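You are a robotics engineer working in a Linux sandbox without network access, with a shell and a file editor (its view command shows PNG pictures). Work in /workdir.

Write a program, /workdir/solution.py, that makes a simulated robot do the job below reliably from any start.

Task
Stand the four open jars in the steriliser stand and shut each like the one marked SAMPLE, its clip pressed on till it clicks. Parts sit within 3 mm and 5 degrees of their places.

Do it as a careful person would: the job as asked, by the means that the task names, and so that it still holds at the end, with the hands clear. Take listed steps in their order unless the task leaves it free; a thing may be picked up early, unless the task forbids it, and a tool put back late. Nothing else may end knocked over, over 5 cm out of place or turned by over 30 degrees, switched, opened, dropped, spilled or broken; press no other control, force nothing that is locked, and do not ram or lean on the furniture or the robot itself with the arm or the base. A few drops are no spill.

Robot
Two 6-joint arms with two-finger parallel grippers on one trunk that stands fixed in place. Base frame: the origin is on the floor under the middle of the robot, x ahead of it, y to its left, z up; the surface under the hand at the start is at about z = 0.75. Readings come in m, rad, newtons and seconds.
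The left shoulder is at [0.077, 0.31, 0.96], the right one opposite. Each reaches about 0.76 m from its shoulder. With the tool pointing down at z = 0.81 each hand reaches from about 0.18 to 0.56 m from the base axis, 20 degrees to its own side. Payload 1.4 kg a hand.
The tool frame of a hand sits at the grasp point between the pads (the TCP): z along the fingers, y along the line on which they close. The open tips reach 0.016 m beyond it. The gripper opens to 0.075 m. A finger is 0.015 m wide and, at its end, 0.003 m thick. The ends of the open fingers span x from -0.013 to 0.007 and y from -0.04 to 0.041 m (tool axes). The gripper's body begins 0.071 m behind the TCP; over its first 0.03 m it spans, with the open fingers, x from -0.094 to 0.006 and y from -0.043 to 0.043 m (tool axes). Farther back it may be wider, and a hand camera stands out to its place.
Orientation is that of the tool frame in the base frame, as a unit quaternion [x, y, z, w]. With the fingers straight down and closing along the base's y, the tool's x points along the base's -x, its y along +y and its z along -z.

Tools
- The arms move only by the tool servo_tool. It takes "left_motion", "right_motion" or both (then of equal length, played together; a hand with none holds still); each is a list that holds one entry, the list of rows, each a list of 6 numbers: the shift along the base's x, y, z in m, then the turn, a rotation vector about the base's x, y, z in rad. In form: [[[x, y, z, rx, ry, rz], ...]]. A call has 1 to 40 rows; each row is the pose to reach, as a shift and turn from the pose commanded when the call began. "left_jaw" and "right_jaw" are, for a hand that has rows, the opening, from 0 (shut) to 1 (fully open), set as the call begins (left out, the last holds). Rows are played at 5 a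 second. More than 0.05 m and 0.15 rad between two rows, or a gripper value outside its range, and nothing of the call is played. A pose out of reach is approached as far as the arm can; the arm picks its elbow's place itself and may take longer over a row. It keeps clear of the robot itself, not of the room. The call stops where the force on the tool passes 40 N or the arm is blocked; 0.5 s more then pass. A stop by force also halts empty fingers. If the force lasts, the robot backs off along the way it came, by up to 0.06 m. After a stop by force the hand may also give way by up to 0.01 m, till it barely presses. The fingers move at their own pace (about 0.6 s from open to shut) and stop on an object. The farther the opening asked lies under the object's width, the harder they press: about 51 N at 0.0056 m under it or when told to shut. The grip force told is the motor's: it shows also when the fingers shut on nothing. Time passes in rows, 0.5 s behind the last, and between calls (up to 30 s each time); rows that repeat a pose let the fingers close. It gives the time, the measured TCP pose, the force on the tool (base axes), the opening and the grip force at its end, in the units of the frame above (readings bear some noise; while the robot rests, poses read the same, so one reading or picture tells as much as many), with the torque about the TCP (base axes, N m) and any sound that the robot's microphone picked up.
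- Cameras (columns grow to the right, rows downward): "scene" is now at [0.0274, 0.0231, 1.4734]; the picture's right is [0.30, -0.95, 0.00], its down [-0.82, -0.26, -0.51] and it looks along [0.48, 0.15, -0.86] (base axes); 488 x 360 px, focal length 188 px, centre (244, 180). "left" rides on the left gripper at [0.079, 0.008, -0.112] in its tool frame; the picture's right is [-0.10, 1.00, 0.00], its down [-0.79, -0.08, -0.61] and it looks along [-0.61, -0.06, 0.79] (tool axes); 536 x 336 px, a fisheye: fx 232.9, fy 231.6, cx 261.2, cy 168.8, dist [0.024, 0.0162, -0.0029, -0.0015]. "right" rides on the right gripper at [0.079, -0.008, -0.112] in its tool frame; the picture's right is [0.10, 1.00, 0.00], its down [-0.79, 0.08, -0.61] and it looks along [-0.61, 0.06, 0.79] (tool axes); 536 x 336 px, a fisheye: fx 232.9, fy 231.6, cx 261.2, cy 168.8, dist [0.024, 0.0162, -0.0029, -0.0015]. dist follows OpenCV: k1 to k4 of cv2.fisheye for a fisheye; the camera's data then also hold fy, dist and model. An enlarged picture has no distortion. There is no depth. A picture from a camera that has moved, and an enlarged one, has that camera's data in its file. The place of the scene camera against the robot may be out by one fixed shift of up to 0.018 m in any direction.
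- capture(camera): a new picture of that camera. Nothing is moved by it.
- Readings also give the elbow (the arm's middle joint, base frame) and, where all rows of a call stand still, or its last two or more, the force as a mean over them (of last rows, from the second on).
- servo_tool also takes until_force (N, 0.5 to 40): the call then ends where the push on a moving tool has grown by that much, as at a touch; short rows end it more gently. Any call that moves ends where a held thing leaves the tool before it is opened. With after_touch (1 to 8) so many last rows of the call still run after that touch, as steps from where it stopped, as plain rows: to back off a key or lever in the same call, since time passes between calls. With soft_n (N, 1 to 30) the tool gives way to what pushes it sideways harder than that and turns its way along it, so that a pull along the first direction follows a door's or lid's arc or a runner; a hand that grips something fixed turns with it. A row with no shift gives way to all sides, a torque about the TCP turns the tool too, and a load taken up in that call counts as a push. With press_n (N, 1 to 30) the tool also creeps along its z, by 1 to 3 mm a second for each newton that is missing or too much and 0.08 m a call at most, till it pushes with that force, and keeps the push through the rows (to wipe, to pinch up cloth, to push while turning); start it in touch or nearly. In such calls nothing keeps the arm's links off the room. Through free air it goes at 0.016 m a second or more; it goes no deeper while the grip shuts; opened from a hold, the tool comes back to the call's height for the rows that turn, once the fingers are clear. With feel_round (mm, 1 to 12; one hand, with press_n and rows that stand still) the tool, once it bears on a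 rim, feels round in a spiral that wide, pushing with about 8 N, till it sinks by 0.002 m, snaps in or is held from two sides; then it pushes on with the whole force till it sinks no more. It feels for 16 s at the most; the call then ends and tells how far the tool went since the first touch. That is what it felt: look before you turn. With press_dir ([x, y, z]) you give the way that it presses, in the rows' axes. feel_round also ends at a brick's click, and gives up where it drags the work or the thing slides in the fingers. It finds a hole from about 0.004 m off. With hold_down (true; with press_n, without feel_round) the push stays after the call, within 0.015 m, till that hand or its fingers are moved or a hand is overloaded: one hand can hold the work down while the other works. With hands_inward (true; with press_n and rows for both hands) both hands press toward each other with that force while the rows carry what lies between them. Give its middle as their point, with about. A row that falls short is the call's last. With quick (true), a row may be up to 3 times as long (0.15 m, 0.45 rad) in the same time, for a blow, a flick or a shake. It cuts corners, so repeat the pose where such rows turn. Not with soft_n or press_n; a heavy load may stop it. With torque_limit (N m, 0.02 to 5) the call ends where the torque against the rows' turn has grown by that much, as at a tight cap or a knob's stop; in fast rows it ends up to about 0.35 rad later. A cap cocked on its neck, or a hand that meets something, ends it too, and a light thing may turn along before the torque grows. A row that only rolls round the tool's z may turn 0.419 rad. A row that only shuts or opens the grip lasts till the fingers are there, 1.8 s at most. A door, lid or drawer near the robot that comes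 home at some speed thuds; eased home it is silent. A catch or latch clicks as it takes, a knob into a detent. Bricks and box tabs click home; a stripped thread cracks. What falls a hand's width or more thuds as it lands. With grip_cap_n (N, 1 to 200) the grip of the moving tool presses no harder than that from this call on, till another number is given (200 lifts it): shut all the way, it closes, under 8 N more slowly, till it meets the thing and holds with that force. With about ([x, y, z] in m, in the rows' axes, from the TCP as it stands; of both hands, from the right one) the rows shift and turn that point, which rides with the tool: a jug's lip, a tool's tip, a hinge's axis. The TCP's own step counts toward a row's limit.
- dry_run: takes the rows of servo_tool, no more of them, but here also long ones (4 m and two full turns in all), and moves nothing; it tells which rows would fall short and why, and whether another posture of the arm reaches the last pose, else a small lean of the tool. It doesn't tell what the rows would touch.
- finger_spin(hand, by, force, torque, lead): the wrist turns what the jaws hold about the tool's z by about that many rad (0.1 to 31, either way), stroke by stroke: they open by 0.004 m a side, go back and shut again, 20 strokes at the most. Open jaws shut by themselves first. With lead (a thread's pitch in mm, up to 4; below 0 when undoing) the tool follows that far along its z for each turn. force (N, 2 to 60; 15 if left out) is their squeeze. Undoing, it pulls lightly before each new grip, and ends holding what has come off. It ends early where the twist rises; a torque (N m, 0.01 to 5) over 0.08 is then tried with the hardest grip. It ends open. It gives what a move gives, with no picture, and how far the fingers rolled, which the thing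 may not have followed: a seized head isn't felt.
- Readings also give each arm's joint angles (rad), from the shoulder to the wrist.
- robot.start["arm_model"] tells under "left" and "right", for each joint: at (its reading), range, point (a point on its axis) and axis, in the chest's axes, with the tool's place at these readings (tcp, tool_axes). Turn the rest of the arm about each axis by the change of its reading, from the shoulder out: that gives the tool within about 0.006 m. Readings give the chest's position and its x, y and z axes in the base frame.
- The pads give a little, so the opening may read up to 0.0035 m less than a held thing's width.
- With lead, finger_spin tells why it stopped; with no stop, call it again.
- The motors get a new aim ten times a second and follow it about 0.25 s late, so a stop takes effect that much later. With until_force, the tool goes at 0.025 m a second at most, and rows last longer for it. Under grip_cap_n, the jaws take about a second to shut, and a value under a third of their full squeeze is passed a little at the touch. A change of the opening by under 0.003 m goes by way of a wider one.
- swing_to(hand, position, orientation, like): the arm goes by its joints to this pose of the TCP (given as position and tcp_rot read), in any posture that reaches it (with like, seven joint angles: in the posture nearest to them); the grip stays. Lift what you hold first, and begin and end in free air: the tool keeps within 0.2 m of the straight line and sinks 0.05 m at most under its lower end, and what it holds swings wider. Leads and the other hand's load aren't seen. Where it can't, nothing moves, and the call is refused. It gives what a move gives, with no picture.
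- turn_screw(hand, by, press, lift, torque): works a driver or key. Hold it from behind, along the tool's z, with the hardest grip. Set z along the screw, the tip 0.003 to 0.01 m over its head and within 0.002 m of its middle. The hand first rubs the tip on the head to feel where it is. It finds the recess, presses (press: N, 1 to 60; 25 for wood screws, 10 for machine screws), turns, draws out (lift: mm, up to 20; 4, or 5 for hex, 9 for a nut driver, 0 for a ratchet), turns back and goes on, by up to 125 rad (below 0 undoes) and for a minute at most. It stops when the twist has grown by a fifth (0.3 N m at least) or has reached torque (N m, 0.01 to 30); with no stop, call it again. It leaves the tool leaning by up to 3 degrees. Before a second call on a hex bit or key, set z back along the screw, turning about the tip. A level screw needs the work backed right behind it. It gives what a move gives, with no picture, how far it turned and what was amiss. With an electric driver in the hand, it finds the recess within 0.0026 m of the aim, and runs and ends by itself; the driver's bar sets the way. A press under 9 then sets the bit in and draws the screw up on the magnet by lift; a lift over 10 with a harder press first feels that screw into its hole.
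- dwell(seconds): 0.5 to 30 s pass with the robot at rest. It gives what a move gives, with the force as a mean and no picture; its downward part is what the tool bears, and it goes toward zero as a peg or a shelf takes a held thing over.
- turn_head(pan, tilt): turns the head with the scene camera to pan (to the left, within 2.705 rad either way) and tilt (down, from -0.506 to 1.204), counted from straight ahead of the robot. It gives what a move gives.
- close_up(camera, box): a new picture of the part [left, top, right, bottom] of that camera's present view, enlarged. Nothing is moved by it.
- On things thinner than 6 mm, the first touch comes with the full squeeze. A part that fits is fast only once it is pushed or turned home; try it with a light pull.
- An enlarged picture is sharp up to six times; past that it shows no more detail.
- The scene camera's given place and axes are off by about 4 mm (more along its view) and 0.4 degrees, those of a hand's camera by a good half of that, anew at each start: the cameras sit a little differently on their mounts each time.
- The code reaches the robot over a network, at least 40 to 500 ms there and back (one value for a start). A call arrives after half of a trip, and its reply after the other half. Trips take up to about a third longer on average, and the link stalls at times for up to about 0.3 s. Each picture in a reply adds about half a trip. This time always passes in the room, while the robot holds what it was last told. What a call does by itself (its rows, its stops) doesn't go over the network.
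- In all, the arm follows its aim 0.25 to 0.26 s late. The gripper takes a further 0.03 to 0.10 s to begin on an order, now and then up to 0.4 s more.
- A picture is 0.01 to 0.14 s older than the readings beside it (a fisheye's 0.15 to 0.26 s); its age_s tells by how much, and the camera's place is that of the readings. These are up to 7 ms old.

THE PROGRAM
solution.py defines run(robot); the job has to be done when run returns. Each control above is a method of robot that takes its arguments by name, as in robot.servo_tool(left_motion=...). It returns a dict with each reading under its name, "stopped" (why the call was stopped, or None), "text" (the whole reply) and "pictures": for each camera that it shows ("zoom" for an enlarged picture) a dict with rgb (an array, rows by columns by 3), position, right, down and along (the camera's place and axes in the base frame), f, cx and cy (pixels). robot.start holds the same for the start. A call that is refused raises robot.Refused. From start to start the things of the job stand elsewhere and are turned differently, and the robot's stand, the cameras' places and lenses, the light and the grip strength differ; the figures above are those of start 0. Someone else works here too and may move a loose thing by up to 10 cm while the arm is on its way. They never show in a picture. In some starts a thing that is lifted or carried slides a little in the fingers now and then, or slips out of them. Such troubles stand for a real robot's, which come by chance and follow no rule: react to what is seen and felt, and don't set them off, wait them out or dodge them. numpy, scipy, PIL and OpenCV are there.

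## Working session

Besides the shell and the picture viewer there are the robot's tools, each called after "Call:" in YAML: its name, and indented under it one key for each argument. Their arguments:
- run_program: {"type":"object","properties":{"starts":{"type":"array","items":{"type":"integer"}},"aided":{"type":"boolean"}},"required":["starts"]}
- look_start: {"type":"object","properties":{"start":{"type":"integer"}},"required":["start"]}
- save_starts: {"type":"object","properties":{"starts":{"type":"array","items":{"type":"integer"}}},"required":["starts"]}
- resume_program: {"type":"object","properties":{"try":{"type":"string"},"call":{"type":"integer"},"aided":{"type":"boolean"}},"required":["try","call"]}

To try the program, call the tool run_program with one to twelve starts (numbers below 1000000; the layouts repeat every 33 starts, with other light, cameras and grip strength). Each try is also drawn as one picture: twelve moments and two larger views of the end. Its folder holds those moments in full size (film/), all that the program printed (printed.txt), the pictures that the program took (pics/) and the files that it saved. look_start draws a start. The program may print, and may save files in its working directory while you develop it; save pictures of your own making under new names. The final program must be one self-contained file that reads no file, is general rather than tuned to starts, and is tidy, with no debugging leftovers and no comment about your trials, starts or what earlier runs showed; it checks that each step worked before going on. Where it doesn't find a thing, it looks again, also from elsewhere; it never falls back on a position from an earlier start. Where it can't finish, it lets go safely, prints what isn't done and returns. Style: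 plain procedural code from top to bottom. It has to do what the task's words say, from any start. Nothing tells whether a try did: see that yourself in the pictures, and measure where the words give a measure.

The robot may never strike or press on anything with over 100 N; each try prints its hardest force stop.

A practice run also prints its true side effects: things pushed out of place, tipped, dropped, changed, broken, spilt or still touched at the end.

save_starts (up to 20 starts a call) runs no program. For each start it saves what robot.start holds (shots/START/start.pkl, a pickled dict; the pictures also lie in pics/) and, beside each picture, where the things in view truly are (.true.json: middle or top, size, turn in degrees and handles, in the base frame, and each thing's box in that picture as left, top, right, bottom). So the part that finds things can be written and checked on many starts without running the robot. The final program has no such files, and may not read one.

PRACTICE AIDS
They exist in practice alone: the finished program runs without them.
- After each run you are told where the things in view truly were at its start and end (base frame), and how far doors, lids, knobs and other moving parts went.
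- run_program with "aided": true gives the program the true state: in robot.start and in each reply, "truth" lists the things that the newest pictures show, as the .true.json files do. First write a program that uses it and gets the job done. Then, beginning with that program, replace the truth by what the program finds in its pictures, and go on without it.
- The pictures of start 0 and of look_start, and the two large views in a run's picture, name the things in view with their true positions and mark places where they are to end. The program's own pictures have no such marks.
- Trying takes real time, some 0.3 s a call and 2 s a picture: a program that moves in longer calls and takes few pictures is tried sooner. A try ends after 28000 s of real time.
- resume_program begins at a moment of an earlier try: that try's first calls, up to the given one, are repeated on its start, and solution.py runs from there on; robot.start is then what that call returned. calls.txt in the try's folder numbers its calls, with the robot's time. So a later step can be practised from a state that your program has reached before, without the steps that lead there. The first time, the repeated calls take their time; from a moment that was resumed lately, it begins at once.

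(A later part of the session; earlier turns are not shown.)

```bash
cd /workdir && cat src/30_camera.py src/40_shapes.py
```

```text
# ---------------------------------------------------------------- pictures

def camera_of(picture, pose=None):
    """A picture as a pinhole camera, at the given pose or else at the one that came with it."""
    if pose is None:
        pose = shift(*picture["position"])
        axes = np.array([picture["right"], picture["down"], picture["along"]]).T
        pose[:3, :3] = Rotation.from_matrix(axes).as_matrix()
    return {"pose": pose, "f": picture["f"], "centre": np.array([picture["cx"], picture["cy"]]),
            "rgb": picture["rgb"]}


def project(camera, points):
    local = (points - camera["pose"][:3, 3]) @ camera["pose"][:3, :3]
    return local[..., :2] / np.maximum(local[..., 2:], 1e-3) * camera["f"] + camera["centre"]


def on_level(camera, pixels, height):
    """The points at this height that the pixels show."""
    rays = np.c_[(pixels - camera["centre"]) / camera["f"], np.ones(len(pixels))] @ camera["pose"][:3, :3].T
    return camera["pose"][:3, 3] + rays * (height - camera["pose"][2, 3]) / rays[:, 2:]


def sample(image, pixels):
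    pixels = (pixels - 0.5).astype(np.float32)
    return cv2.remap(image, pixels[..., 0], pixels[..., 1], cv2.INTER_LINEAR, borderMode=cv2.BORDER_REPLICATE)


def level_grid(xs, ys, height):
    return np.stack(np.broadcast_arrays(xs[:, None], ys[None, :], height), axis=-1)


def close_up(robot, name, lens, pose, middle, half):
    size = np.array(lens["rgb"].shape[1::-1])
    middle = np.clip(middle, half, size - half)
    box = np.r_[middle - half, middle + half].tolist()
    return camera_of(robot.close_up(camera=name, box=box)["pictures"]["zoom"], pose)


def scene_view(robot, scene, point, focal):
    """An enlarged scene picture round a point, with this focal length."""
    half = np.array(scene["rgb"].shape[1::-1]) / 2 * scene["f"] / focal
    return close_up(robot, "scene", scene, scene["pose"], project(scene, np.asarray(point)), half)


def hand_view(robot, arm, point, radius):
    """An enlarged hand picture that shows this much round a point, taken once the arm has come to rest."""
    play(robot, arm, [arm["command"]])
    pose, lens = tool_pose(arm) @ arm["mount"], arm["lens"]
    local = (point - pose[:3, 3]) @ pose[:3, :3]
    aside = np.linalg.norm(local[:2]) + 1e-9
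    middle = local[:2] / aside * np.arctan2(aside, local[2]) * lens["f"] + [lens["cx"], lens["cy"]]
    half = np.clip(np.arctan2(radius, np.linalg.norm(local)) * lens["f"], 45, 120)
    return close_up(robot, arm["name"], lens, pose, middle, np.array([half, half]))


# ---------------------------------------------------------------- shapes and their edges

def unit(vectors):
    return vectors / np.maximum(np.linalg.norm(vectors, axis=-1, keepdims=True), 1e-12)


def edge(start, end, normals, seen, hidden):
    """Points along an edge, each with its direction, the normals of the two faces that meet there,
    and its weight when neither, one or both of these faces are turned to the camera."""
    count = max(1, round(np.linalg.norm(end - start) / 0.003))
    return [np.r_[start + (end - start) * (k + 0.5) / count, unit(end - start), *normals, hidden, 1, seen]
            for k in range(count)]


def turned_shape(profile, hidden=0.0, at=(0, 0), facets=48):
    """The edges of a solid of revolution; its profile runs anticlockwise in (radius, height), in mm."""
    profile = np.array(profile) / 1000
    normals = unit(np.roll(profile, -1, axis=0) - profile)[:, ::-1] * [1, -1]
    step, rows = 2 * np.pi / facets, []

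    def around(vector, angle):
        return np.array([vector[0] * np.cos(angle), vector[0] * np.sin(angle), vector[1]])

    for k, corner in enumerate(profile):
        following = profile[(k + 1) % len(profile)]
        for angle in np.arange(facets) * step:
            if corner[0] > 0:
                rows.append(np.r_[around(corner, angle), around((1, 0), angle + np.pi / 2),
                                  around(normals[k - 1], angle), around(normals[k], angle), hidden, 1, 1])
            if corner[0] > 0 and abs(normals[k][0]) > 0.5:
                rows += edge(around(corner, angle), around(following, angle),
                             [around(normals[k], angle + way * step / 2) for way in (-1, 1)], 0, 0)
    return np.array(rows) + np.r_[at, np.zeros(13)]


def bar_shape(profile, width):
    """The edges of a bar along x; its profile runs anticlockwise in (y, z), in mm."""
    profile = np.c_[np.zeros(len(profile)), profile] / 1000
    normals = np.cross(unit(np.roll(profile, -1, axis=0) - profile), [1, 0, 0])
    half, rows = np.array([width / 2000, 0, 0]), []
    for k, corner in enumerate(profile):
        rows += edge(corner - half, corner + half, [normals[k - 1], normals[k]], 1, 0)
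        for end in (half, -half):
            rows += edge(corner + end, profile[(k + 1) % len(profile)] + end, [normals[k], unit(end)], 1, 0)
    return np.array(rows)


def raised(shape, height):
    return shape + np.r_[0, 0, height, np.zeros(12)]


def mirrored(half):
    return half + [(-y, z) for y, z in half[::-1]]


def outline_shape(corners):
    """The edges along a chain of corners, in mm, that show from every side."""
    corners = np.array(corners) / 1000
    return np.array([row for pair in zip(corners, corners[1:]) for row in edge(*pair, np.zeros((2, 3)), 1, 1)])


# Each part has its origin in the middle of its underside. A ring's tab points along x, a clip spans along y.
SHAPES = {
    "jar": np.r_[turned_shape([(0, 4), (24.5, 4), (24.5, 56), (18.3, 62), (18.3, 66.5), (0, 66.5)]),
                 turned_shape([(0, 0), (25, 0), (27, 2), (27, 58.5), (29, 58.5), (29, 64.5), (21.5, 64.5),
                               (21.5, 72.5), (20, 74), (18.5, 74), (0, 66)])],
    "ring": np.r_[turned_shape([(22.5, 0), (29, 0), (29, 3), (22.5, 3)]),
                  outline_shape([(29, -4.5, 3), (37, -4.5, 3), (37, 4.5, 3), (29, 4.5, 3)])],
    "lid": np.r_[turned_shape([(0, 0), (29, 0), (29, 13), (27, 15), (0, 15)]),
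                 turned_shape([(0, 0), (23.7, 0), (22.5, 9), (0, 9)])],
    "clip": np.r_[bar_shape(mirrored([(30, 28.5), (30, 5), (34, 0), (35, 1), (31.7, 5.5), (31.7, 30)]), 16),
                  bar_shape(mirrored([(8, 30), (8, 42)]), 15)],
    "cup": turned_shape([(31, 0), (33.5, 0), (33.5, 22), (31, 22)]),
}
# The parts of a shut jar in their order, with the height of each over the jar's underside.
SEATS = {"jar": 0.0, "ring": 0.0645, "lid": 0.0675, "clip": 0.0537}
SHAPES["sample"] = np.concatenate([raised(SHAPES[kind], seat) for kind, seat in SEATS.items()])


def visible_edges(camera, shape, pose, cover):
    """The edge points of a shape that the picture should show: places, pixels, normals and weights."""
    sight = moved(np.linalg.inv(pose), [camera["pose"][:3, 3]]) - shape[:, :3]
    facing = ((shape[:, 6:9] * sight).sum(1) > 0).astype(int) + ((shape[:, 9:12] * sight).sum(1) > 0)
    weights = shape[np.arange(len(shape)), 12 + facing]
    points = moved(pose, shape[:, :3])
    pixels = project(camera, points)
    along = project(camera, moved(pose, shape[:, :3] + shape[:, 3:6] * 1e-4)) - pixels
    shown = (weights > 0) & (pixels > 2).all(1) & (pixels < np.array(cover.shape[::-1]) - 2).all(1)
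    shown[shown] = ~cover[tuple(pixels[shown, ::-1].astype(int).T)]
    return points[shown], pixels[shown], unit(along[shown, ::-1] * [1, -1]), weights[shown]


def edges_across(camera, pixels, normals, reach):
    """The strength and exact offset of the picture's edges on a line across each edge point."""
    if "log" not in camera:
        camera["log"] = cv2.GaussianBlur(np.log(camera["rgb"].astype(np.float32) + 25), (0, 0), 0.7)
    offsets = np.arange(-reach - 2, reach + 3)
    lines = pixels[:, None] + normals[:, None] * offsets[:, None]
    aside = normals[:, None, ::-1] * [1, -1]
    colours = np.mean([sample(camera["log"], lines + aside * k) for k in (-2.4, -1.2, 0, 1.2, 2.4)], axis=0)
    slope = np.linalg.norm(colours[:, 2:] - colours[:, :-2], axis=-1)
    before, here, after = slope[:, :-2], slope[:, 1:-1], slope[:, 2:]
    peak = (here > before) & (here >= after)
    exact = offsets[2:-2] + peak * 0.5 * (after - before) / np.maximum(2 * here - before - after, 1e-6)
    return peak * here**2 / (here**2 + 0.08**2), exact


def edge_support(camera, shape, pose, cover, slack=1.2):
    """The share of a shape's edges that the picture confirms at this pose."""
    _, pixels, normals, weights = visible_edges(camera, shape, pose, cover)
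    if len(pixels) < 12:
        return 0.0
    strength, exact = edges_across(camera, pixels, normals, int(3 * slack))
    return np.average((strength * np.exp(-0.5 * (exact / slack)**2)).max(1), weights=weights)


def align(camera, shape, guess, frame, spread, cover, centre, scatter, count):
    """Pull the edges of a shape onto those of the picture from many starting points round a centre.
    Poses count in units of the spread, from the guess, in the frame's axes. Gives the best few."""
    def pose_at(values):
        return frame @ as_pose(values * spread) @ np.linalg.inv(frame) @ guess

    points, pixels, normals, weights = visible_edges(camera, shape, pose_at(centre), cover)
    if len(pixels) < 12:
        return []
    nudges = pose_at(centre + np.eye(6) * 1e-3) @ np.linalg.inv(pose_at(centre))
    slopes = ((project(camera, moved(nudges, points)) - pixels) * normals).sum(-1).T * 1e3
    reach = int(np.clip(2.5 * scatter * np.linalg.norm(slopes, axis=1).max(), 6, 60))
    strength, exact = edges_across(camera, pixels, normals, reach)
    strongest = np.argsort(-strength, axis=1)[:, :max(4, reach // 2)]
    strength, exact = (np.take_along_axis(table, strongest, 1) for table in (strength, exact))
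    gaps = exact[:, None, :] - np.arange(-reach, reach + 1)[:, None]
    squares = (slopes[:, :, None] * slopes[:, None, :]).reshape(-1, 36)
    steps = np.random.default_rng(0).normal(0, scatter, (count, 6))
    steps[0], rows = 0, np.arange(len(pixels))
    for slack in (5, 3, 2, 1.2) if count > 1 else (2, 1.2):
        pull = strength[:, None, :] * np.exp(-0.5 * (gaps / slack)**2)
        match, nearest = pull.max(2), np.take_along_axis(exact, pull.argmax(2), 1)
        for _ in range(4):
            columns = np.clip(np.rint(steps @ slopes.T) + reach, 0, 2 * reach).astype(int)
            trust = match[rows, columns] * weights * 0.15 / slack**2
            steps = np.linalg.solve((trust @ squares).reshape(-1, 6, 6) + np.eye(6),
                                    ((trust * nearest[rows, columns]) @ slopes - centre)[..., None])[..., 0]
    merit = match[rows, columns] @ weights / weights.sum() - 0.005 * ((centre + steps)**2).sum(1)
    best = []
    for step in steps[np.argsort(-merit)]:
        if len(best) < 4 and all(np.abs(slopes @ (step - other)).mean() > 1.5 for other in best):
            best.append(step)
    return [(centre + step, pose_at(centre + step)) for step in best]


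def fit_shape(camera, shape, guess, frame, spread, cover=None):
    """The pose near the guess at which a shape's edges match the picture best, and how well they do.
    The spread tells how far the guess may be off, as a shift and a turn in the frame's axes."""
    cover = np.zeros(camera["rgb"].shape[:2], bool) if cover is None else cover
    problem = (camera, shape, guess, frame, np.array(spread), cover)
    results = [(-1.0, guess, 0.0)]
    for values, pose in align(*problem, np.zeros(6), 1.0, 120):
        for scatter, count in ((0.25, 20), (0.0, 1)):
            values, pose = (align(*problem, values, scatter, count) or [(values, pose)])[0]
        support = edge_support(camera, shape, pose, cover)
        results.append((support - 0.005 * values @ values, pose, support))
    return max(results, key=lambda result: result[0])[1:]
```

```bash
cd /workdir && cat src/50_space.py src/60_calibration.py
```

```text
# ---------------------------------------------------------------- free space

TABLE, BOARD, PLATE = 0.75, 0.762, 0.765
CELL, CLEARANCE = 0.002, 0.035
MAP_X, MAP_Y = np.arange(0.0, 0.9, CELL), np.arange(-0.7, 0.8, CELL)
# Sections of a finger in the tool frame: z, x of its back, and its thickness.
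FINGER = np.array([(0.015, -0.006, 0.003), (0.0, -0.018, 0.007), (-0.02, -0.037, 0.012),
                   (-0.04, -0.06, 0.022), (-0.056, -0.096, 0.03)])
FINGER_FRONT = 0.006


def finger_points(opening, side):
    levels = np.r_[FINGER[0, 0], 0.008, np.arange(0, -0.057, -0.014)]
    backs, thicknesses = (np.interp(-levels, -FINGER[:, 0], FINGER[:, k]) for k in (1, 2))
    return np.array([(x, side * (opening / 2 + y), z) for z, back, thickness in zip(levels, backs, thicknesses)
                     for x in np.linspace(back, FINGER_FRONT, 3) for y in (0, thickness)])


def hand_points(opening):
    """Points on the fingers, the palm, the wrist and the camera, in the tool frame."""
    palm = [(x, y, -0.062) for x in (-0.094, -0.044, 0.006) for y in (-0.045, -0.015, 0.015, 0.045)]
    wrist = [(x, y, z) for x in (-0.075, -0.013) for y in (-0.03, 0.03) for z in (-0.11, -0.16, -0.24)]
    camera = [(x, y, z) for x, z in ((0.068, -0.118), (0.085, -0.1), (0.11, -0.118)) for y in (-0.024, 0, 0.024)]
    return np.r_[finger_points(opening, 1), finger_points(opening, -1), palm, wrist, camera]


def cells_of(points):
    cells = np.rint((points[..., :2] - [MAP_X[0], MAP_Y[0]]) / CELL).astype(int)
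    return np.clip(cells, 0, [len(MAP_X) - 1, len(MAP_Y) - 1])


def height_at(heights, points):
    cells = cells_of(points)
    return heights[cells[..., 0], cells[..., 1]]


def add_block(heights, points):
    """Raise the height map to the top of these points, all over their outline."""
    block = np.zeros_like(heights)
    cv2.fillConvexPoly(block, cv2.convexHull(cells_of(points)[:, ::-1].astype(np.int32)), points[:, 2].max())
    np.maximum(heights, block, out=heights)


def widened(heights, margin):
    size = 2 * round(margin / CELL) + 1
    return cv2.dilate(heights, cv2.getStructuringElement(cv2.MORPH_ELLIPSE, (size, size)))


def travel(robot, arm, goal, heights, load=np.zeros((0, 3)), opening=None):
    """Rise, cross over everything in the height map and come down at the goal joints; False if that fails."""
    line = np.linspace(arm["joints"], goal, int(np.abs(goal - arm["joints"]).max() / 0.05) + 2)
    poses = np.array([tool_pose(arm, joints) for joints in line])
    points = moved(poses, np.r_[hand_points(FULL_OPENING), load])
    climb = (height_at(widened(heights, 0.034), points) + CLEARANCE - points[..., 2]).max(axis=1)
    poses[:, 2, 3] = np.maximum(poses[:, 2, 3], (poses[:, 2, 3] + climb).max())
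    path = np.clip(joints_for(arm, poses, STRETCHED), JOINT_LOW, JOINT_HIGH)
    if np.abs(path[0] - arm["joints"]).max() > 0.01 and not play(robot, arm, legs_between(arm, arm["joints"], path[0])):
        return False
    return play(robot, arm, leg(arm, arm["command"], path, 6), opening) and arrive(robot, arm, goal)


def park(robot, arm, heights):
    """Take the hand to the side, out of the scene camera's view and the other arm's way."""
    pose = shift(0.18, 0.48 * arm["side"], 1.0) @ turn("z", arm["side"]) @ DOWN
    for _ in range(4):
        if np.linalg.norm(step_between(tool_pose(arm), pose)[:3]) < 0.05:
            break
        travel(robot, arm, joints_for(arm, pose[None])[0], heights)


# ---------------------------------------------------------------- calibration on the stand

HOLE_PITCH = 0.01194
CUP_PLACES = [(x, y) for x in (0.048, -0.048) for y in (0.048, -0.048)]
PLATE_SHAPE = turned_shape([(0, -3), (108, -3), (108, 0), (0, 0)], facets=96)
STAND_SHAPE = np.concatenate([PLATE_SHAPE] + [SHAPES["cup"] + np.r_[place, np.zeros(13)] for place in CUP_PLACES])
FINGERTIP_OUTLINE = np.array([(6, 7.5, -10), (6, 5.8, 0), (6, 3, 15), (6, 0, 15), (-4.5, 0, 15), (-13, 0, 6),
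                              (-19, 0, -2), (-25.5, 0, -12)])


def find_holes(camera, stand, reach):
    """The places of small round dark spots at the level of the stand's plate, in the stand's frame."""
    fine = 0.0005
    axis = np.arange(-reach, reach, fine)
    grey = camera["rgb"].astype(np.float32).mean(axis=2)
    top = cv2.GaussianBlur(sample(grey, project(camera, moved(stand, level_grid(axis, axis, 0.0)))), (0, 0), 1)
    ground = cv2.morphologyEx(top, cv2.MORPH_CLOSE, cv2.getStructuringElement(cv2.MORPH_ELLIPSE, (17, 17)))
    dark = 1 - top / (ground + 1)
    _, labels, boxes, _ = cv2.connectedComponentsWithStats((dark > 0.25).astype(np.uint8))
    spots = []
    for label, (left, up, width, height, area) in enumerate(boxes):
        if 20 < area < 130 and area > 0.62 * width * height and max(width, height) < 1.45 * min(width, height):
            window = np.s_[up:up + height, left:left + width]
            weights = (labels[window] == label) * np.clip(dark[window] - 0.25, 0, 0.2)
            spots.append((np.mgrid[window] * weights).sum(axis=(1, 2)) / weights.sum())
    return np.reshape(spots, (-1, 2)) * fine - reach


def number_holes(spots):
    """Grid numbers for the spots, counted from one in their midst, and which spots lie on the grid."""
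    distances, neighbours = cKDTree(spots).query(spots, 5)
    regular = (np.abs(distances[:, 1:] / HOLE_PITCH - 1) < 0.25).all(axis=1)
    if regular.sum() < 4:
        return spots, np.zeros(len(spots), bool)
    away = np.linalg.norm(spots - np.median(spots[regular], axis=0), axis=1)
    first = np.argmin(np.where(regular, away, np.inf))
    links = (spots[neighbours[first, 1:]] - spots[first]) @ [1, 1j]
    numbers = (spots - spots[first]) @ [1, 1j] / (links**4).mean()**0.25
    numbers, away = np.c_[numbers.real, numbers.imag], np.linalg.norm(spots - spots[first], axis=1)
    for radius, slack in ((0.022, 0.3), (0.035, 0.2), (0.05, 0.15), (0.08, 0.12), (0.2, 0.1), (0.2, 0.06)):
        good = (away < radius) & (np.abs(numbers - np.rint(numbers)).max(axis=1) < slack)
        mapping = cv2.findHomography(spots[good], np.rint(numbers[good]))[0] if good.sum() > 4 else None
        if mapping is None:
            return spots, np.zeros(len(spots), bool)
        numbers = cv2.perspectiveTransform(spots[None], mapping)[0]
    return np.rint(numbers), good


def sight_stand(camera, stand):
    """The camera's pose in the stand's frame, from the holes and the cups; None if they don't show."""
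    spots = find_holes(camera, stand, 0.15)
    numbers, good = number_holes(spots) if len(spots) >= 30 else (spots, np.zeros(0, bool))
    if good.sum() < 30:
        return None
    pixels = project(camera, moved(stand, np.c_[spots[good], np.zeros(good.sum())]))
    numbers = numbers[good] + np.rint((spots[good] / HOLE_PITCH - numbers[good]).mean(axis=0))
    holes, rough = np.c_[numbers * HOLE_PITCH, np.zeros(len(numbers))], np.linalg.inv(stand) @ camera["pose"]
    solution = least_squares(lambda step: (project(dict(camera, pose=as_pose(step) @ rough), holes) - pixels).ravel(),
                             np.zeros(6), loss="cauchy", f_scale=0.2, x_scale=0.01)
    seen, cover = dict(camera, pose=as_pose(solution.x) @ rough), np.zeros(camera["rgb"].shape[:2], bool)
    middles = [shift(i * HOLE_PITCH, j * HOLE_PITCH) for i in range(-5, 6) for j in range(-5, 6)]
    supports = [edge_support(seen, STAND_SHAPE, middle, cover, slack=1.5) for middle in middles]
    return np.linalg.inv(middles[np.argmax(supports)]) @ seen["pose"] if max(supports) > 0.4 else None


def stand_by_holes(camera, stand):
    """The stand's pose as a few of its holes show it, if that is within half their pitch; else None."""
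    spots = find_holes(camera, stand, 0.105)
    if len(spots) < 8:
        return None
    phase = np.angle(np.exp(2j * np.pi * spots / HOLE_PITCH).mean(axis=0)) / (2 * np.pi)
    holes = np.c_[np.rint(spots / HOLE_PITCH - phase) * HOLE_PITCH, np.zeros(len(spots))]
    pixels = project(camera, moved(stand, np.c_[spots, np.zeros(len(spots))]))
    spread = np.array([0.01, 0.01, 0.006, 0.007, 0.007, 0.007])

    def errors(values):
        return np.r_[(project(camera, moved(stand @ as_pose(values * spread), holes)) - pixels).ravel() / 0.3, values]

    solution = least_squares(errors, np.r_[phase * HOLE_PITCH, np.zeros(4)] / spread, loss="cauchy")
    matched = np.abs(solution.fun[:-6]).reshape(-1, 2).max(axis=1) < 3
    step = solution.x * spread
    step[:2] -= np.rint(step[:2] / HOLE_PITCH) * HOLE_PITCH
    return stand @ as_pose(step) if matched.sum() >= max(8, 0.6 * len(spots)) else None


def viewpoints(arm, stand):
    """Joints from which the hand camera sees the stand well, each unlike those before it."""
    way = stand[:3, 3] - arm["base"]
    facing = shift(*arm["base"][:2]) @ turn("z", np.arctan2(way[1], way[0]))
    poses = np.array([facing @ shift(out, aside, z) @ turn("z", heading) @ turn("y", -lean) @ DOWN
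                      for out in np.arange(0.22, 0.66, 0.04) for aside in (-0.1, 0, 0.1) for z in (0.93, 0.99)
                      for heading in (-0.7, -0.35, 0, 0.35, 0.7) for lean in (-0.3, 0, 0.3, 0.55, 0.75)])
    joints, cameras = joints_for(arm, poses), poses @ arm["mount"]
    sight = stand[:3, 3] - cameras[:, :3, 3]
    local = np.einsum("nij,ni->nj", cameras[:, :3, :3], unit(sight))
    good = ((room_in_joints(joints) > 0.15) & (unit(sight)[:, 2] < -0.55) & (np.linalg.norm(sight, axis=1) < 0.42)
            & (np.abs(local[:, 0]) < 0.25) & (local[:, 1] < -0.1) & (local[:, 1] > -0.45) & (poses[:, 0, 3] > 0.27))
    joints = joints[good]
    chosen = [joints[np.argmin(np.linalg.norm(joints - np.median(joints, axis=0), axis=1))]]
    for _ in range(9):
        chosen.append(joints[np.argmax(cKDTree(chosen).query(joints)[0])])
    return chosen


def fit_arm(arm, stand, views, mount):
    """Set the arm's joint offsets, origin and camera mount so that they explain its views of the stand."""
    spread = np.array([8, 5, 5, 35, 35, 35, 18, 15, 3, 0.4, 0.4, 0.4, 4, 4, 4]) / 1000

    def errors(values):
        arm["offsets"], arm["origin"], step = np.split(values * spread, [6, 9])
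        arm["mount"] = as_pose(step) @ mount
        misses = [step_between(stand, tool_pose(arm, joints) @ arm["mount"] @ np.linalg.inv(seen))
                  for joints, seen in views]
        return np.r_[(np.array(misses) / [6e-4, 6e-4, 8e-4, 2e-3, 2e-3, 2e-3]).ravel(), values]

    errors(least_squares(errors, np.zeros(15), loss="soft_l1", f_scale=3).x)


def mount_by_fingertips(robot, arm):
    """The hand camera's pose in the tool frame, from where it sees the open fingers; None if it doesn't."""
    camera = dict(hand_view(robot, arm, tool_pose(arm)[:3, 3], 0.058), pose=arm["mount"])
    outline = FINGERTIP_OUTLINE + [0, arm["opening"] * 500, 0]
    shape = np.r_[outline_shape(outline), outline_shape(outline * [1, -1, 1])]
    fingers, support = fit_shape(camera, shape, np.eye(4), np.eye(4), [0.003, 0.003, 0.004, 0, 0, 0])
    return np.linalg.inv(fingers) @ arm["mount"] if support > 0.65 else None


def calibrate(robot, arm, stand, heights):
    """Find where the arm truly stands against its readings; False if it cannot see enough for that."""
    mount, views = None, []
    for joints in viewpoints(arm, stand):
        travel(robot, arm, joints, heights, opening=FULL_OPENING)
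        if mount is None:
            mount = mount_by_fingertips(robot, arm)
        seen = sight_stand(hand_view(robot, arm, stand[:3, 3], 0.125), stand)
        if seen is not None:
            views.append((arm["joints"], seen))
        if views and mount is not None:
            fit_arm(arm, stand, views, mount)
            if len(views) >= 5:
                break
    return mount is not None and len(views) >= 3
```

```bash
cd /workdir && cat src/65_survey.py src/70_plan.py
```

```text
# ---------------------------------------------------------------- finding things

SURVEY_FOCAL = 800
WORK_MIDDLE = np.array([0.43, 0.1, BOARD])
BOARD_HALF = (0.165, 0.43)
# The ways a thing can rest: its turn from upright, the height of its landmark, and the yaws that differ.
EVERY_YAW = np.radians(np.arange(0, 360, 15))
RESTS = {
    "sample": [(0, 0.113, EVERY_YAW[:12])],
    "clip": [(0, 0.036, EVERY_YAW[:12]), (np.pi / 2, 0.008, EVERY_YAW), (np.pi, 0.006, EVERY_YAW[:12])],
    "ring": [(0, 0.0015, EVERY_YAW), (0, 0.0155, EVERY_YAW)],
    "lid": [(0, 0.008, [0])],
    "jar": [(0, 0.036, [0]), (np.radians(88), 0.028, EVERY_YAW)],
}
# The landmark is the middle of a thing's coloured patch: its height in the thing, and the patch's radii.
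LANDMARKS = {"sample": (0.0897, 0, 0.008), "clip": (0.036, 0, 0.008), "ring": (0.0015, 0.022, 0.029),
             "lid": (0.008, 0, 0.024), "jar": (0.036, 0, 0.028)}
LEAST_SUPPORT = {"sample": 0.38, "clip": 0.5, "ring": 0.62, "lid": 0.35, "jar": 0.5}


def overview(robot, scene):
    """One sharp picture of the whole work area, put together from six enlarged ones."""
    size = np.array(scene["rgb"].shape[1::-1])
    half = size / 2 * scene["f"] / SURVEY_FOCAL
    middle = project(scene, WORK_MIDDLE)
    tiles = [close_up(robot, "scene", scene, scene["pose"], middle + half * [i, j] * 0.98, half)
             for i in (-2, 0, 2) for j in (-1, 1)]
    return stitched(tiles)


def stitched(tiles):
    """One camera from enlarged pictures that share a pose and a focal length."""
    size = np.array(tiles[0]["rgb"].shape[1::-1])
    centres = np.array([tile["centre"] / tile["f"] * SURVEY_FOCAL for tile in tiles])
    centre = centres.max(axis=0)
    width, height = np.ceil(centre - centres.min(axis=0) + size).astype(int)
    pixels = np.dstack(np.meshgrid(np.arange(width), np.arange(height))) + 0.5
    total, weights = np.zeros((height, width, 3)), np.zeros((height, width, 1))
    for tile in tiles:
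        inside = (pixels - centre) / SURVEY_FOCAL * tile["f"] + tile["centre"]
        weight = np.maximum(np.minimum(inside, size - inside).min(axis=2, keepdims=True), 1e-3)
        total += sample(tile["rgb"], inside) * weight
        weights += weight
    return {"pose": tiles[0]["pose"], "f": SURVEY_FOCAL, "centre": centre, "rgb": (total / weights).astype(np.float32)}


def from_above(camera, image, height):
    """An image of the camera, laid out like the height map on the level at this height."""
    return sample(image.astype(np.float32), project(camera, level_grid(MAP_X, MAP_Y, height)))


def tints(camera, stand):
    """How much redder than green and how much greener than blue each pixel is, against the stand's steel."""
    logs = np.log(cv2.GaussianBlur(camera["rgb"].astype(np.float32), (0, 0), 1) + 12)
    ratios = logs[..., :2] - logs[..., 1:]
    line = np.linspace(-0.1, 0.1, 100)
    steel = project(camera, moved(stand, np.r_[np.outer(line, [1, 0, 0]), np.outer(line, [0, 1, 0])]))
    ratios -= np.median(sample(ratios, steel[None])[0], axis=0)
    return ratios[..., 0], ratios[..., 1]


def colour_masks(camera, stand):
    red, yellow = tints(camera, stand)
    grey = np.log(cv2.GaussianBlur(camera["rgb"].astype(np.float32).mean(axis=2), (0, 0), 1) + 25)
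    mottled = (np.hypot(*np.gradient(grey)) > 0.04) & (red > 0.1)
    knob = (red < -0.15) & (yellow < -0.17)
    return {"sample": knob, "clip": knob, "ring": (red > 0.5) & (yellow > 0.3),
            "lid": (red < -0.04) & (np.abs(yellow - 0.09) < 0.13), "jar": (red > 0.4) | mottled}


def box_corners(half_x, half_y, low, high):
    return np.array([(x, y, z) for x in (-half_x, half_x) for y in (-half_y, half_y) for z in (low, high)])


def find_board(camera, stand):
    """The pose of the board's top: the rectangle that is least yellow against the table round it."""
    yellow, best = from_above(camera, tints(camera, stand)[1], BOARD), (-np.inf, None)
    offsets = level_grid(np.arange(-100, 101) * CELL, np.arange(-230, 231) * CELL, 0.0)
    for yaw in np.radians(np.arange(-4, 4.1, 0.5)):
        outside = (np.abs(moved(turn("z", -yaw), offsets)[..., :2]) - BOARD_HALF).max(axis=-1)
        scores = cv2.filter2D(yellow, -1, np.clip(outside / CELL, -1, 1) * (np.abs(outside) < 0.012))
        scores[np.abs(MAP_X - stand[0, 3]) > 0.17] = -np.inf
        i, j = np.unravel_index(np.argmax(scores), scores.shape)
        best = max(best, (scores[i, j], shift(MAP_X[i], MAP_Y[j], BOARD) @ turn("z", yaw)), key=lambda pair: pair[0])
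    return best[1]


def silhouettes(camera, clouds):
    """The pixels that the hulls of these clouds of points hide."""
    cover = np.zeros(camera["rgb"].shape[:2], np.uint8)
    for points in clouds:
        cv2.fillConvexPoly(cover, cv2.convexHull(project(camera, points).astype(np.int32)), 1)
    return cv2.dilate(cover, np.ones((5, 5))) > 0


def points_of(thing):
    return moved(thing["pose"], SHAPES[thing["kind"]][:, :3])


def landmark(thing):
    return moved(thing["pose"], [[0, 0, LANDMARKS[thing["kind"]][0]]])[0]


def patches(camera, mask, kind):
    """The pixels at which a mask looks most like the coloured patch of this kind, best first."""
    _, inner, outer = LANDMARKS[kind]
    level = BOARD + RESTS[kind][-1][1]
    away = np.hypot(*np.mgrid[-15:16, -15:16]) * CELL
    kernel = ((away >= inner) & (away <= outer)).astype(np.float32)
    scores = cv2.filter2D(from_above(camera, mask, level), -1, kernel / kernel.sum())
    scores = cv2.GaussianBlur(scores, (0, 0), 0.6 * (outer - inner) / CELL / 2)
    scores[(MAP_X < 0.17) | (MAP_X > 0.765)] = scores[:, np.abs(MAP_Y - WORK_MIDDLE[1]) > 0.6] = 0
    cells = np.argwhere((scores == widened(scores, 0.024)) & (scores > 0.12))
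    cells = cells[np.argsort(-scores[tuple(cells.T)])][:9]
    return project(camera, np.c_[MAP_X[cells[:, 0]], MAP_Y[cells[:, 1]], np.full(len(cells), level)])


def refit(camera, thing, reach, cover, tilt=0.1):
    """The thing as the picture shows it, looked for within about this reach of where it is thought to be."""
    pose, support = fit_shape(camera, SHAPES[thing["kind"]], thing["pose"], shift(*landmark(thing)),
                              [reach, reach, reach * 0.7, tilt, tilt, 0.1], cover)
    return dict(thing, pose=pose, support=support)


def recognise(camera, kind, pixel, ground, cover):
    """The thing of this kind that best explains the picture round a coloured patch."""
    fits = []
    for tilt, height, yaws in RESTS[kind]:
        place = on_level(camera, pixel[None], BOARD + height)
        place = on_level(camera, pixel[None], height_at(ground, place)[0] + height)[0]
        steps = np.linspace(-0.012, 0.012, 5 if len(yaws) == 1 else 3) if kind == "jar" else [0]
        poses = [shift(*place + [x, y, 0]) @ turn("z", yaw) @ turn("y", tilt) @ shift(z=-LANDMARKS[kind][0])
                 for yaw in yaws for x in steps for y in steps]
        poses.sort(key=lambda pose: -edge_support(camera, SHAPES[kind], pose, cover, slack=2.5))
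        fits += [refit(camera, {"kind": kind, "pose": pose}, 0.004, cover) for pose in poses[:2]]
    return max(fits, key=lambda thing: thing["support"])


def rough_stand(camera):
    """A first guess at the stand's pose, from where the picture shows a regular grid of holes."""
    spots = find_holes(camera, shift(*WORK_MIDDLE[:2], PLATE), 0.33)
    if len(spots) < 30:
        return None
    distances, neighbours = cKDTree(spots).query(spots, 3)
    regular = (np.abs(distances[:, 1:] / HOLE_PITCH - 1) < 0.15).all(axis=1)
    if regular.sum() < 15:
        return None
    links = (spots[neighbours[regular, 1]] - spots[regular]) @ [1, 1j]
    return shift(*WORK_MIDDLE[:2] + np.median(spots[regular], axis=0), PLATE) @ turn("z", np.angle((links**4).sum()) / 4)


def level(pose, height):
    """The pose set upright at this height."""
    return shift(*pose[:2, 3], height) @ turn("z", np.arctan2(pose[1, 0], pose[0, 0]))


def first_look(robot):
    """The scene camera, the stand and the board, placed so that they agree; None if the stand doesn't show."""
    for pan in (0.0, 0.3, -0.3):
        robot.turn_head(pan=pan, tilt=1.03)
        scene = camera_of(robot.capture(camera="scene")["pictures"]["scene"])
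        view = overview(robot, scene)
        stand = rough_stand(view)
        seen = None if stand is None else sight_stand(scene_view(robot, scene, stand[:3, 3], 1100), stand)
        if seen is not None:
            stand = level(scene["pose"] @ np.linalg.inv(seen), PLATE)
            scene["pose"] = view["pose"] = stand @ seen
            world = {"scene": scene, "stand": stand, "board": find_board(view, stand), "fixtures": [],
                     "things": [], "stacks": [[] for _ in CUP_PLACES]}
            find_things(world, view)
            return world
    return None


def ground_of(world):
    """The height map of the table, the board and the stand's plate."""
    heights = np.full((len(MAP_X), len(MAP_Y)), TABLE, np.float32)
    add_block(heights, moved(world["board"], box_corners(*BOARD_HALF, 0, 0)))
    add_block(heights, moved(world["stand"], PLATE_SHAPE[:, :3]))
    return heights


def heights_of(world, without=()):
    """The height map of everything that is known, but for these things."""
    heights = ground_of(world)
    blocks = [box_corners(0.16, 0.4, 0, 0.92), *world["fixtures"]]
    for quarter in range(4):
        corner = world["stand"] @ turn("z", quarter * np.pi / 2)
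        blocks += [moved(corner @ shift(*CUP_PLACES[0]), SHAPES["cup"][:, :3]),
                   moved(corner @ shift(x=0.103), box_corners(0.003, 0.023, 0, 0.04))]
    blocks += [points_of(thing) for thing in sum(world["stacks"], world["things"])
               if not any(thing is other for other in without)]
    for block in blocks:
        add_block(heights, block)
    return heights


def wanted(world, kind):
    """How many things of this kind are still to be found."""
    known = sum(thing["kind"] == kind for thing in sum(world["stacks"], world["things"]))
    return (1 if kind == "sample" else len(CUP_PLACES)) - known


def note_fixtures(world):
    """Take the block under the sample and the rack under a row of rings into the height map."""
    for thing in world["things"]:
        if thing["kind"] == "sample" and "noted" not in thing:
            thing["noted"] = True
            world["fixtures"].append(moved(shift(*thing["pose"][:2, 3]), box_corners(0.042, 0.042, BOARD, 0.786)))
    racked = [thing["pose"][:3, 3] for thing in world["things"] if thing["kind"] == "ring" and "noted" not in thing
              and thing["pose"][2, 3] > BOARD + 0.007]
    if len(racked) > 2 and "rack" not in world:
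        world["rack"] = shift(*np.median(racked, axis=0) - world["board"][:3, 3]) @ world["board"]
        world["rack"][2, 3] = BOARD
        world["fixtures"].append(moved(world["rack"], box_corners(0.15, 0.018, 0, 0.014)))


def find_things(world, camera, hidden=()):
    """Add to the world the things that it lacks and the picture shows."""
    masks, ground = colour_masks(camera, world["stand"]), ground_of(world)
    for kind in RESTS:
        if wanted(world, kind) > 0:
            known = sum(world["stacks"], world["things"])
            cover = silhouettes(camera, [*hidden, *map(points_of, known)])
            mask = masks[kind] & ~cover & ~silhouettes(camera, world["fixtures"] if kind == "jar" else [])
            found = [recognise(camera, kind, pixel, ground, cover) for pixel in patches(camera, mask, kind)]
            for thing in sorted(found, key=lambda thing: -thing["support"]):
                apart = all(np.linalg.norm(landmark(thing) - landmark(other)) > 0.025
                            for other in world["things"] if other["kind"] == kind)
                if wanted(world, kind) > 0 and thing["support"] > LEAST_SUPPORT[kind] and apart:
                    world["things"].append(thing)
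        note_fixtures(world)


# ---------------------------------------------------------------- choosing holds

HOVER = 0.04
EXTRA_MOVE = 4.0


def holds(place, pinch, width, leans, spins=EVERY_YAW, slews=(0,), cost=0.0, room=0.02):
    """Ways to hold a part: the point of the tool that pinch gives for each lean comes to this place in the part.
    Each has the tool's pose in the part's frame for all the spins that come to the same.
    A light part may be taken askew by one of the slews; the fingers turn it square as they shut."""
    return [{"pinch": shift(*pinch(lean)), "width": width, "cost": cost, "opening": min(width + room, FULL_OPENING),
             "spins": spins, "slews": np.radians(slews),
             "tools": np.array([turn("z", spin) @ shift(*place) @ turn("y", -lean) @ DOWN
                                @ np.linalg.inv(shift(*pinch(lean))) for spin in spins])}
            for lean in np.radians(leans)]


def pad(depth):
    return lambda lean: (0, 0, depth)


def lowest_corner(lean):
    return 0.005 * np.tanh(4 * lean), 0, 0.015


LEANS = [*range(-30, 40, 5), *range(40, 66, 2)]
SLEWS = (0, -15, 15, -30, 30)
HOLDS = {
    "jar": (holds((0, 0, 0.0605), pad(0.007), 0.058, LEANS)
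            + holds((0, 0, 0.036), pad(0.004), 0.054, range(-140, 141, 10), cost=1)),
    "ring": sum((holds((0, wall, 0), lowest_corner, 0.0065, LEANS, room=0.012) for wall in (0.0257, -0.0257)), []),
    "lid": holds((0, 0, 0.0095), pad(0.01), 0.058, LEANS),
    "clip": (holds((0, 0, 0.0385), pad(0.01), 0.016, LEANS, (0, np.pi), SLEWS)
             + holds((0, 0, 0.037), pad(0.01), 0.015, LEANS, (np.pi / 2, -np.pi / 2), SLEWS, cost=0.5)
             + holds((0, 0, 0.018), pad(0.008), 0.0634, range(-180, 180, 10), (0, np.pi), SLEWS[:3], cost=2)),
}


def heights_round(world, thing):
    """The height map without a thing, and without the stack that it lies on, if it does."""
    below = [part for part in sum(world["stacks"], []) if np.linalg.norm((part["pose"] - thing["pose"])[:2, 3]) < 0.015]
    return heights_of(world, [thing, *below])


def margins_of(heights):
    """The height map widened by the room that a hand must have, and by the room that it should have."""
    return widened(heights, 0.004), widened(heights, 0.012)


def tool_costs(arm, tools, opening, margins):
    """How awkward each pose of the tool is; infinite where it is out of reach or the hand would hit something."""
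    costs = np.full(len(tools), np.inf)
    near = np.linalg.norm(tools[:, :2, 3] - arm["base"][:2], axis=1) < 0.75
    chosen = np.flatnonzero(near & (tools[:, 2, 2] < -0.4))
    if len(chosen) == 0:
        return costs
    joints = joints_for(arm, tools[chosen])
    room = np.minimum(room_in_joints(joints), room_in_joints(joints_for(arm, shift(z=HOVER) @ tools[chosen])))
    chosen, joints, room = chosen[room > 0.06], joints[room > 0.06], room[room > 0.06]
    line_of_sight = np.outer([0.3, 0.5, 0.7], arm["mount"][:3, 3])
    hand = np.r_[hand_points(opening), line_of_sight]
    points = moved(tools[chosen], hand)
    tight, loose = (points[..., 2] - height_at(heights, points) for heights in margins)
    cramped = (loose < np.clip(-hand[:, 2] * 0.2, -0.002, 0.012)).any(axis=1)
    lean = np.arccos(np.clip(-tools[chosen, 2, 2], -1, 1))
    awkward = (lean / 0.6)**2 + (joints[:, 4] / 0.7)**2 + (joints[:, 5] / 1.3)**2 + np.maximum(0.25 - room, 0) * 10
    for miss in arm["misses"]:
        awkward += 2 * np.exp(-((joints - miss)**2).sum(axis=1) / 0.1)
    costs[chosen] = np.where(tight[:, :-len(line_of_sight)].min(axis=1) > -0.002, awkward + 2 * cramped, np.inf)
    return costs


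def cost_table(arms, kind, poses, margins):
    """The least cost for each of these poses of a part (rows) with each arm and hold (columns)."""
    return np.array([tool_costs(arm, (poses[:, None] @ hold["tools"]).reshape(-1, 4, 4), hold["opening"], margins)
                     .reshape(len(poses), len(hold["tools"])).min(axis=1) + hold["cost"] / 2
                     for arm in arms for hold in HOLDS[kind]]).T


def best_grip(arm, hold, pose, margins):
    """The cost of taking a part with this hold, the tool's pose for it, and the part's pose in the fingers."""
    slewed = np.array([pose @ turn("z", slew) for slew in hold["slews"]])
    tools = slewed[:, None] @ hold["tools"]
    costs = tool_costs(arm, tools.reshape(-1, 4, 4), hold["opening"], margins).reshape(len(slewed), -1)
    costs += hold["cost"] / 2 + (hold["slews"][:, None] / 0.3)**2
    slew, spin = np.unravel_index(np.argmin(costs), costs.shape)
    return costs[slew, spin], tools[slew, spin], np.linalg.inv(hold["tools"][spin])


def taking_costs(arms, thing, margins):
    return np.array([best_grip(arm, hold, thing["pose"], margins)[0] for arm in arms for hold in HOLDS[thing["kind"]]])


def resting_poses(world, thing, heights):
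    """Poses on free spots of the board in which a part can wait for another hold or the other hand."""
    kind = thing["kind"]
    spots = moved(world["board"], level_grid(np.arange(-0.12, 0.13, 0.03), np.arange(-0.36, 0.37, 0.03), 0.0))
    spots = spots[height_at(widened(heights, 0.05), spots) < BOARD + 0.001]
    rests = RESTS[kind][:2 if thing["pose"][2, 2] < 0.7 and kind in ("jar", "clip") else 1]
    return np.array([shift(*spot) @ shift(z=height) @ turn("z", yaw) @ turn("y", tilt) @ shift(z=-LANDMARKS[kind][0])
                     for tilt, height, yaws in rests for yaw in (yaws[:1] if kind == "ring" else yaws)
                     for spot in spots]).reshape(-1, 4, 4)


def first_move(arms, thing, taking, poses, table, onward, detours):
    """The first move on a thing's cheapest way. The table tells the costs of holding it at each pose,
    and onward what it costs to leave it there; so many times it may be put down on the way."""
    final = np.isfinite(onward)
    for _ in range(detours):
        onward = np.minimum(onward, (table + (table + onward[:, None]).min(axis=0)).min(axis=1) + EXTRA_MOVE)
    totals = taking + table + onward[:, None]
    row, column = np.unravel_index(np.argmin(totals), totals.shape)
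    arm, hold = divmod(column, len(HOLDS[thing["kind"]]))
    return {"cost": totals[row, column], "least": taking.min(), "thing": thing, "arm": arms[arm],
            "hold": HOLDS[thing["kind"]][hold], "goal": poses[row], "final": final[row]}


def seat_poses(world, cup, kind):
    """The poses in which the next part may sit on a stack; a clip keeps clear of the ring's tab."""
    stack = world["stacks"][cup]
    seat = shift(*(stack[0]["pose"] if stack else world["stand"] @ shift(*CUP_PLACES[cup]))[:2, 3], PLATE + SEATS[kind])
    poses = np.array([seat @ turn("z", yaw) for yaw in (EVERY_YAW[:12] if kind == "clip" else [0])])
    return poses[np.abs(poses[:, :3, 1] @ stack[1]["pose"][:3, 0]) < 0.8] if kind == "clip" else poses


def plan_seating(arms, world, cup, kind):
    """The next move that brings a part of this kind to this cup; None if there is no way."""
    seats = seat_poses(world, cup, kind)
    seating = 1.5 * cost_table(arms, kind, seats, margins_of(heights_of(world, world["stacks"][cup])))
    for detours in (0, 3):
        moves = []
        for thing in [thing for thing in world["things"] if thing["kind"] == kind]:
            heights = heights_of(world, [thing])
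            margins = margins_of(heights)
            rests = resting_poses(world, thing, heights) if detours else seats[:0]
            table = np.r_[seating, cost_table(arms, kind, rests, margins)]
            onward = np.r_[np.zeros(len(seats)), np.full(len(rests), np.inf)]
            taking = taking_costs(arms, thing, margins_of(heights_round(world, thing)))
            moves.append(first_move(arms, thing, taking, np.r_[seats, rests], table, onward, detours))
        moves = [move for move in moves if np.isfinite(move["cost"])]
        move = min(moves, key=lambda move: move["cost"] - move["least"], default=None)
        if move and move["cost"] - move["least"] < seating.min() + EXTRA_MOVE:
            break
    return move


def with_full_stacks(world, heights):
    heights = heights.copy()
    for place in CUP_PLACES:
        add_block(heights, moved(world["stand"] @ shift(*place), SHAPES["sample"][:, :3]))
    return heights


def plan_fetching(arms, world, thing):
    """The next move that brings a thing to a free spot where the hands get at it well; None if there is none."""
    heights = heights_of(world, [thing])
    margins, rests = margins_of(with_full_stacks(world, heights)), resting_poses(world, thing, heights)
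    rests = rests[np.linalg.norm(rests[:, :2, 3] - thing["pose"][:2, 3], axis=1) > 0.07]
    if len(rests) == 0:
        return None
    table = cost_table(arms, thing["kind"], rests, margins)
    onward = np.minimum(table.reshape(len(rests), len(arms), -1).min(axis=2), EXTRA_MOVE).sum(axis=1)
    onward[rests[:, 2, 2] < 0.7] = np.inf
    move = first_move(arms, thing, taking_costs(arms, thing, margins_of(heights)), rests, table, onward, 3)
    return dict(move, final=False) if np.isfinite(move["cost"]) else None


def will_be_shut_in(arms, world, thing):
    """Whether the jars in the stand will make it much harder to get at a thing than it is before."""
    heights = heights_of(world, world["things"])
    now, later = (taking_costs(arms, thing, margins_of(map_)).min() for map_ in (heights, with_full_stacks(world, heights)))
    return later > now + 2.5
```

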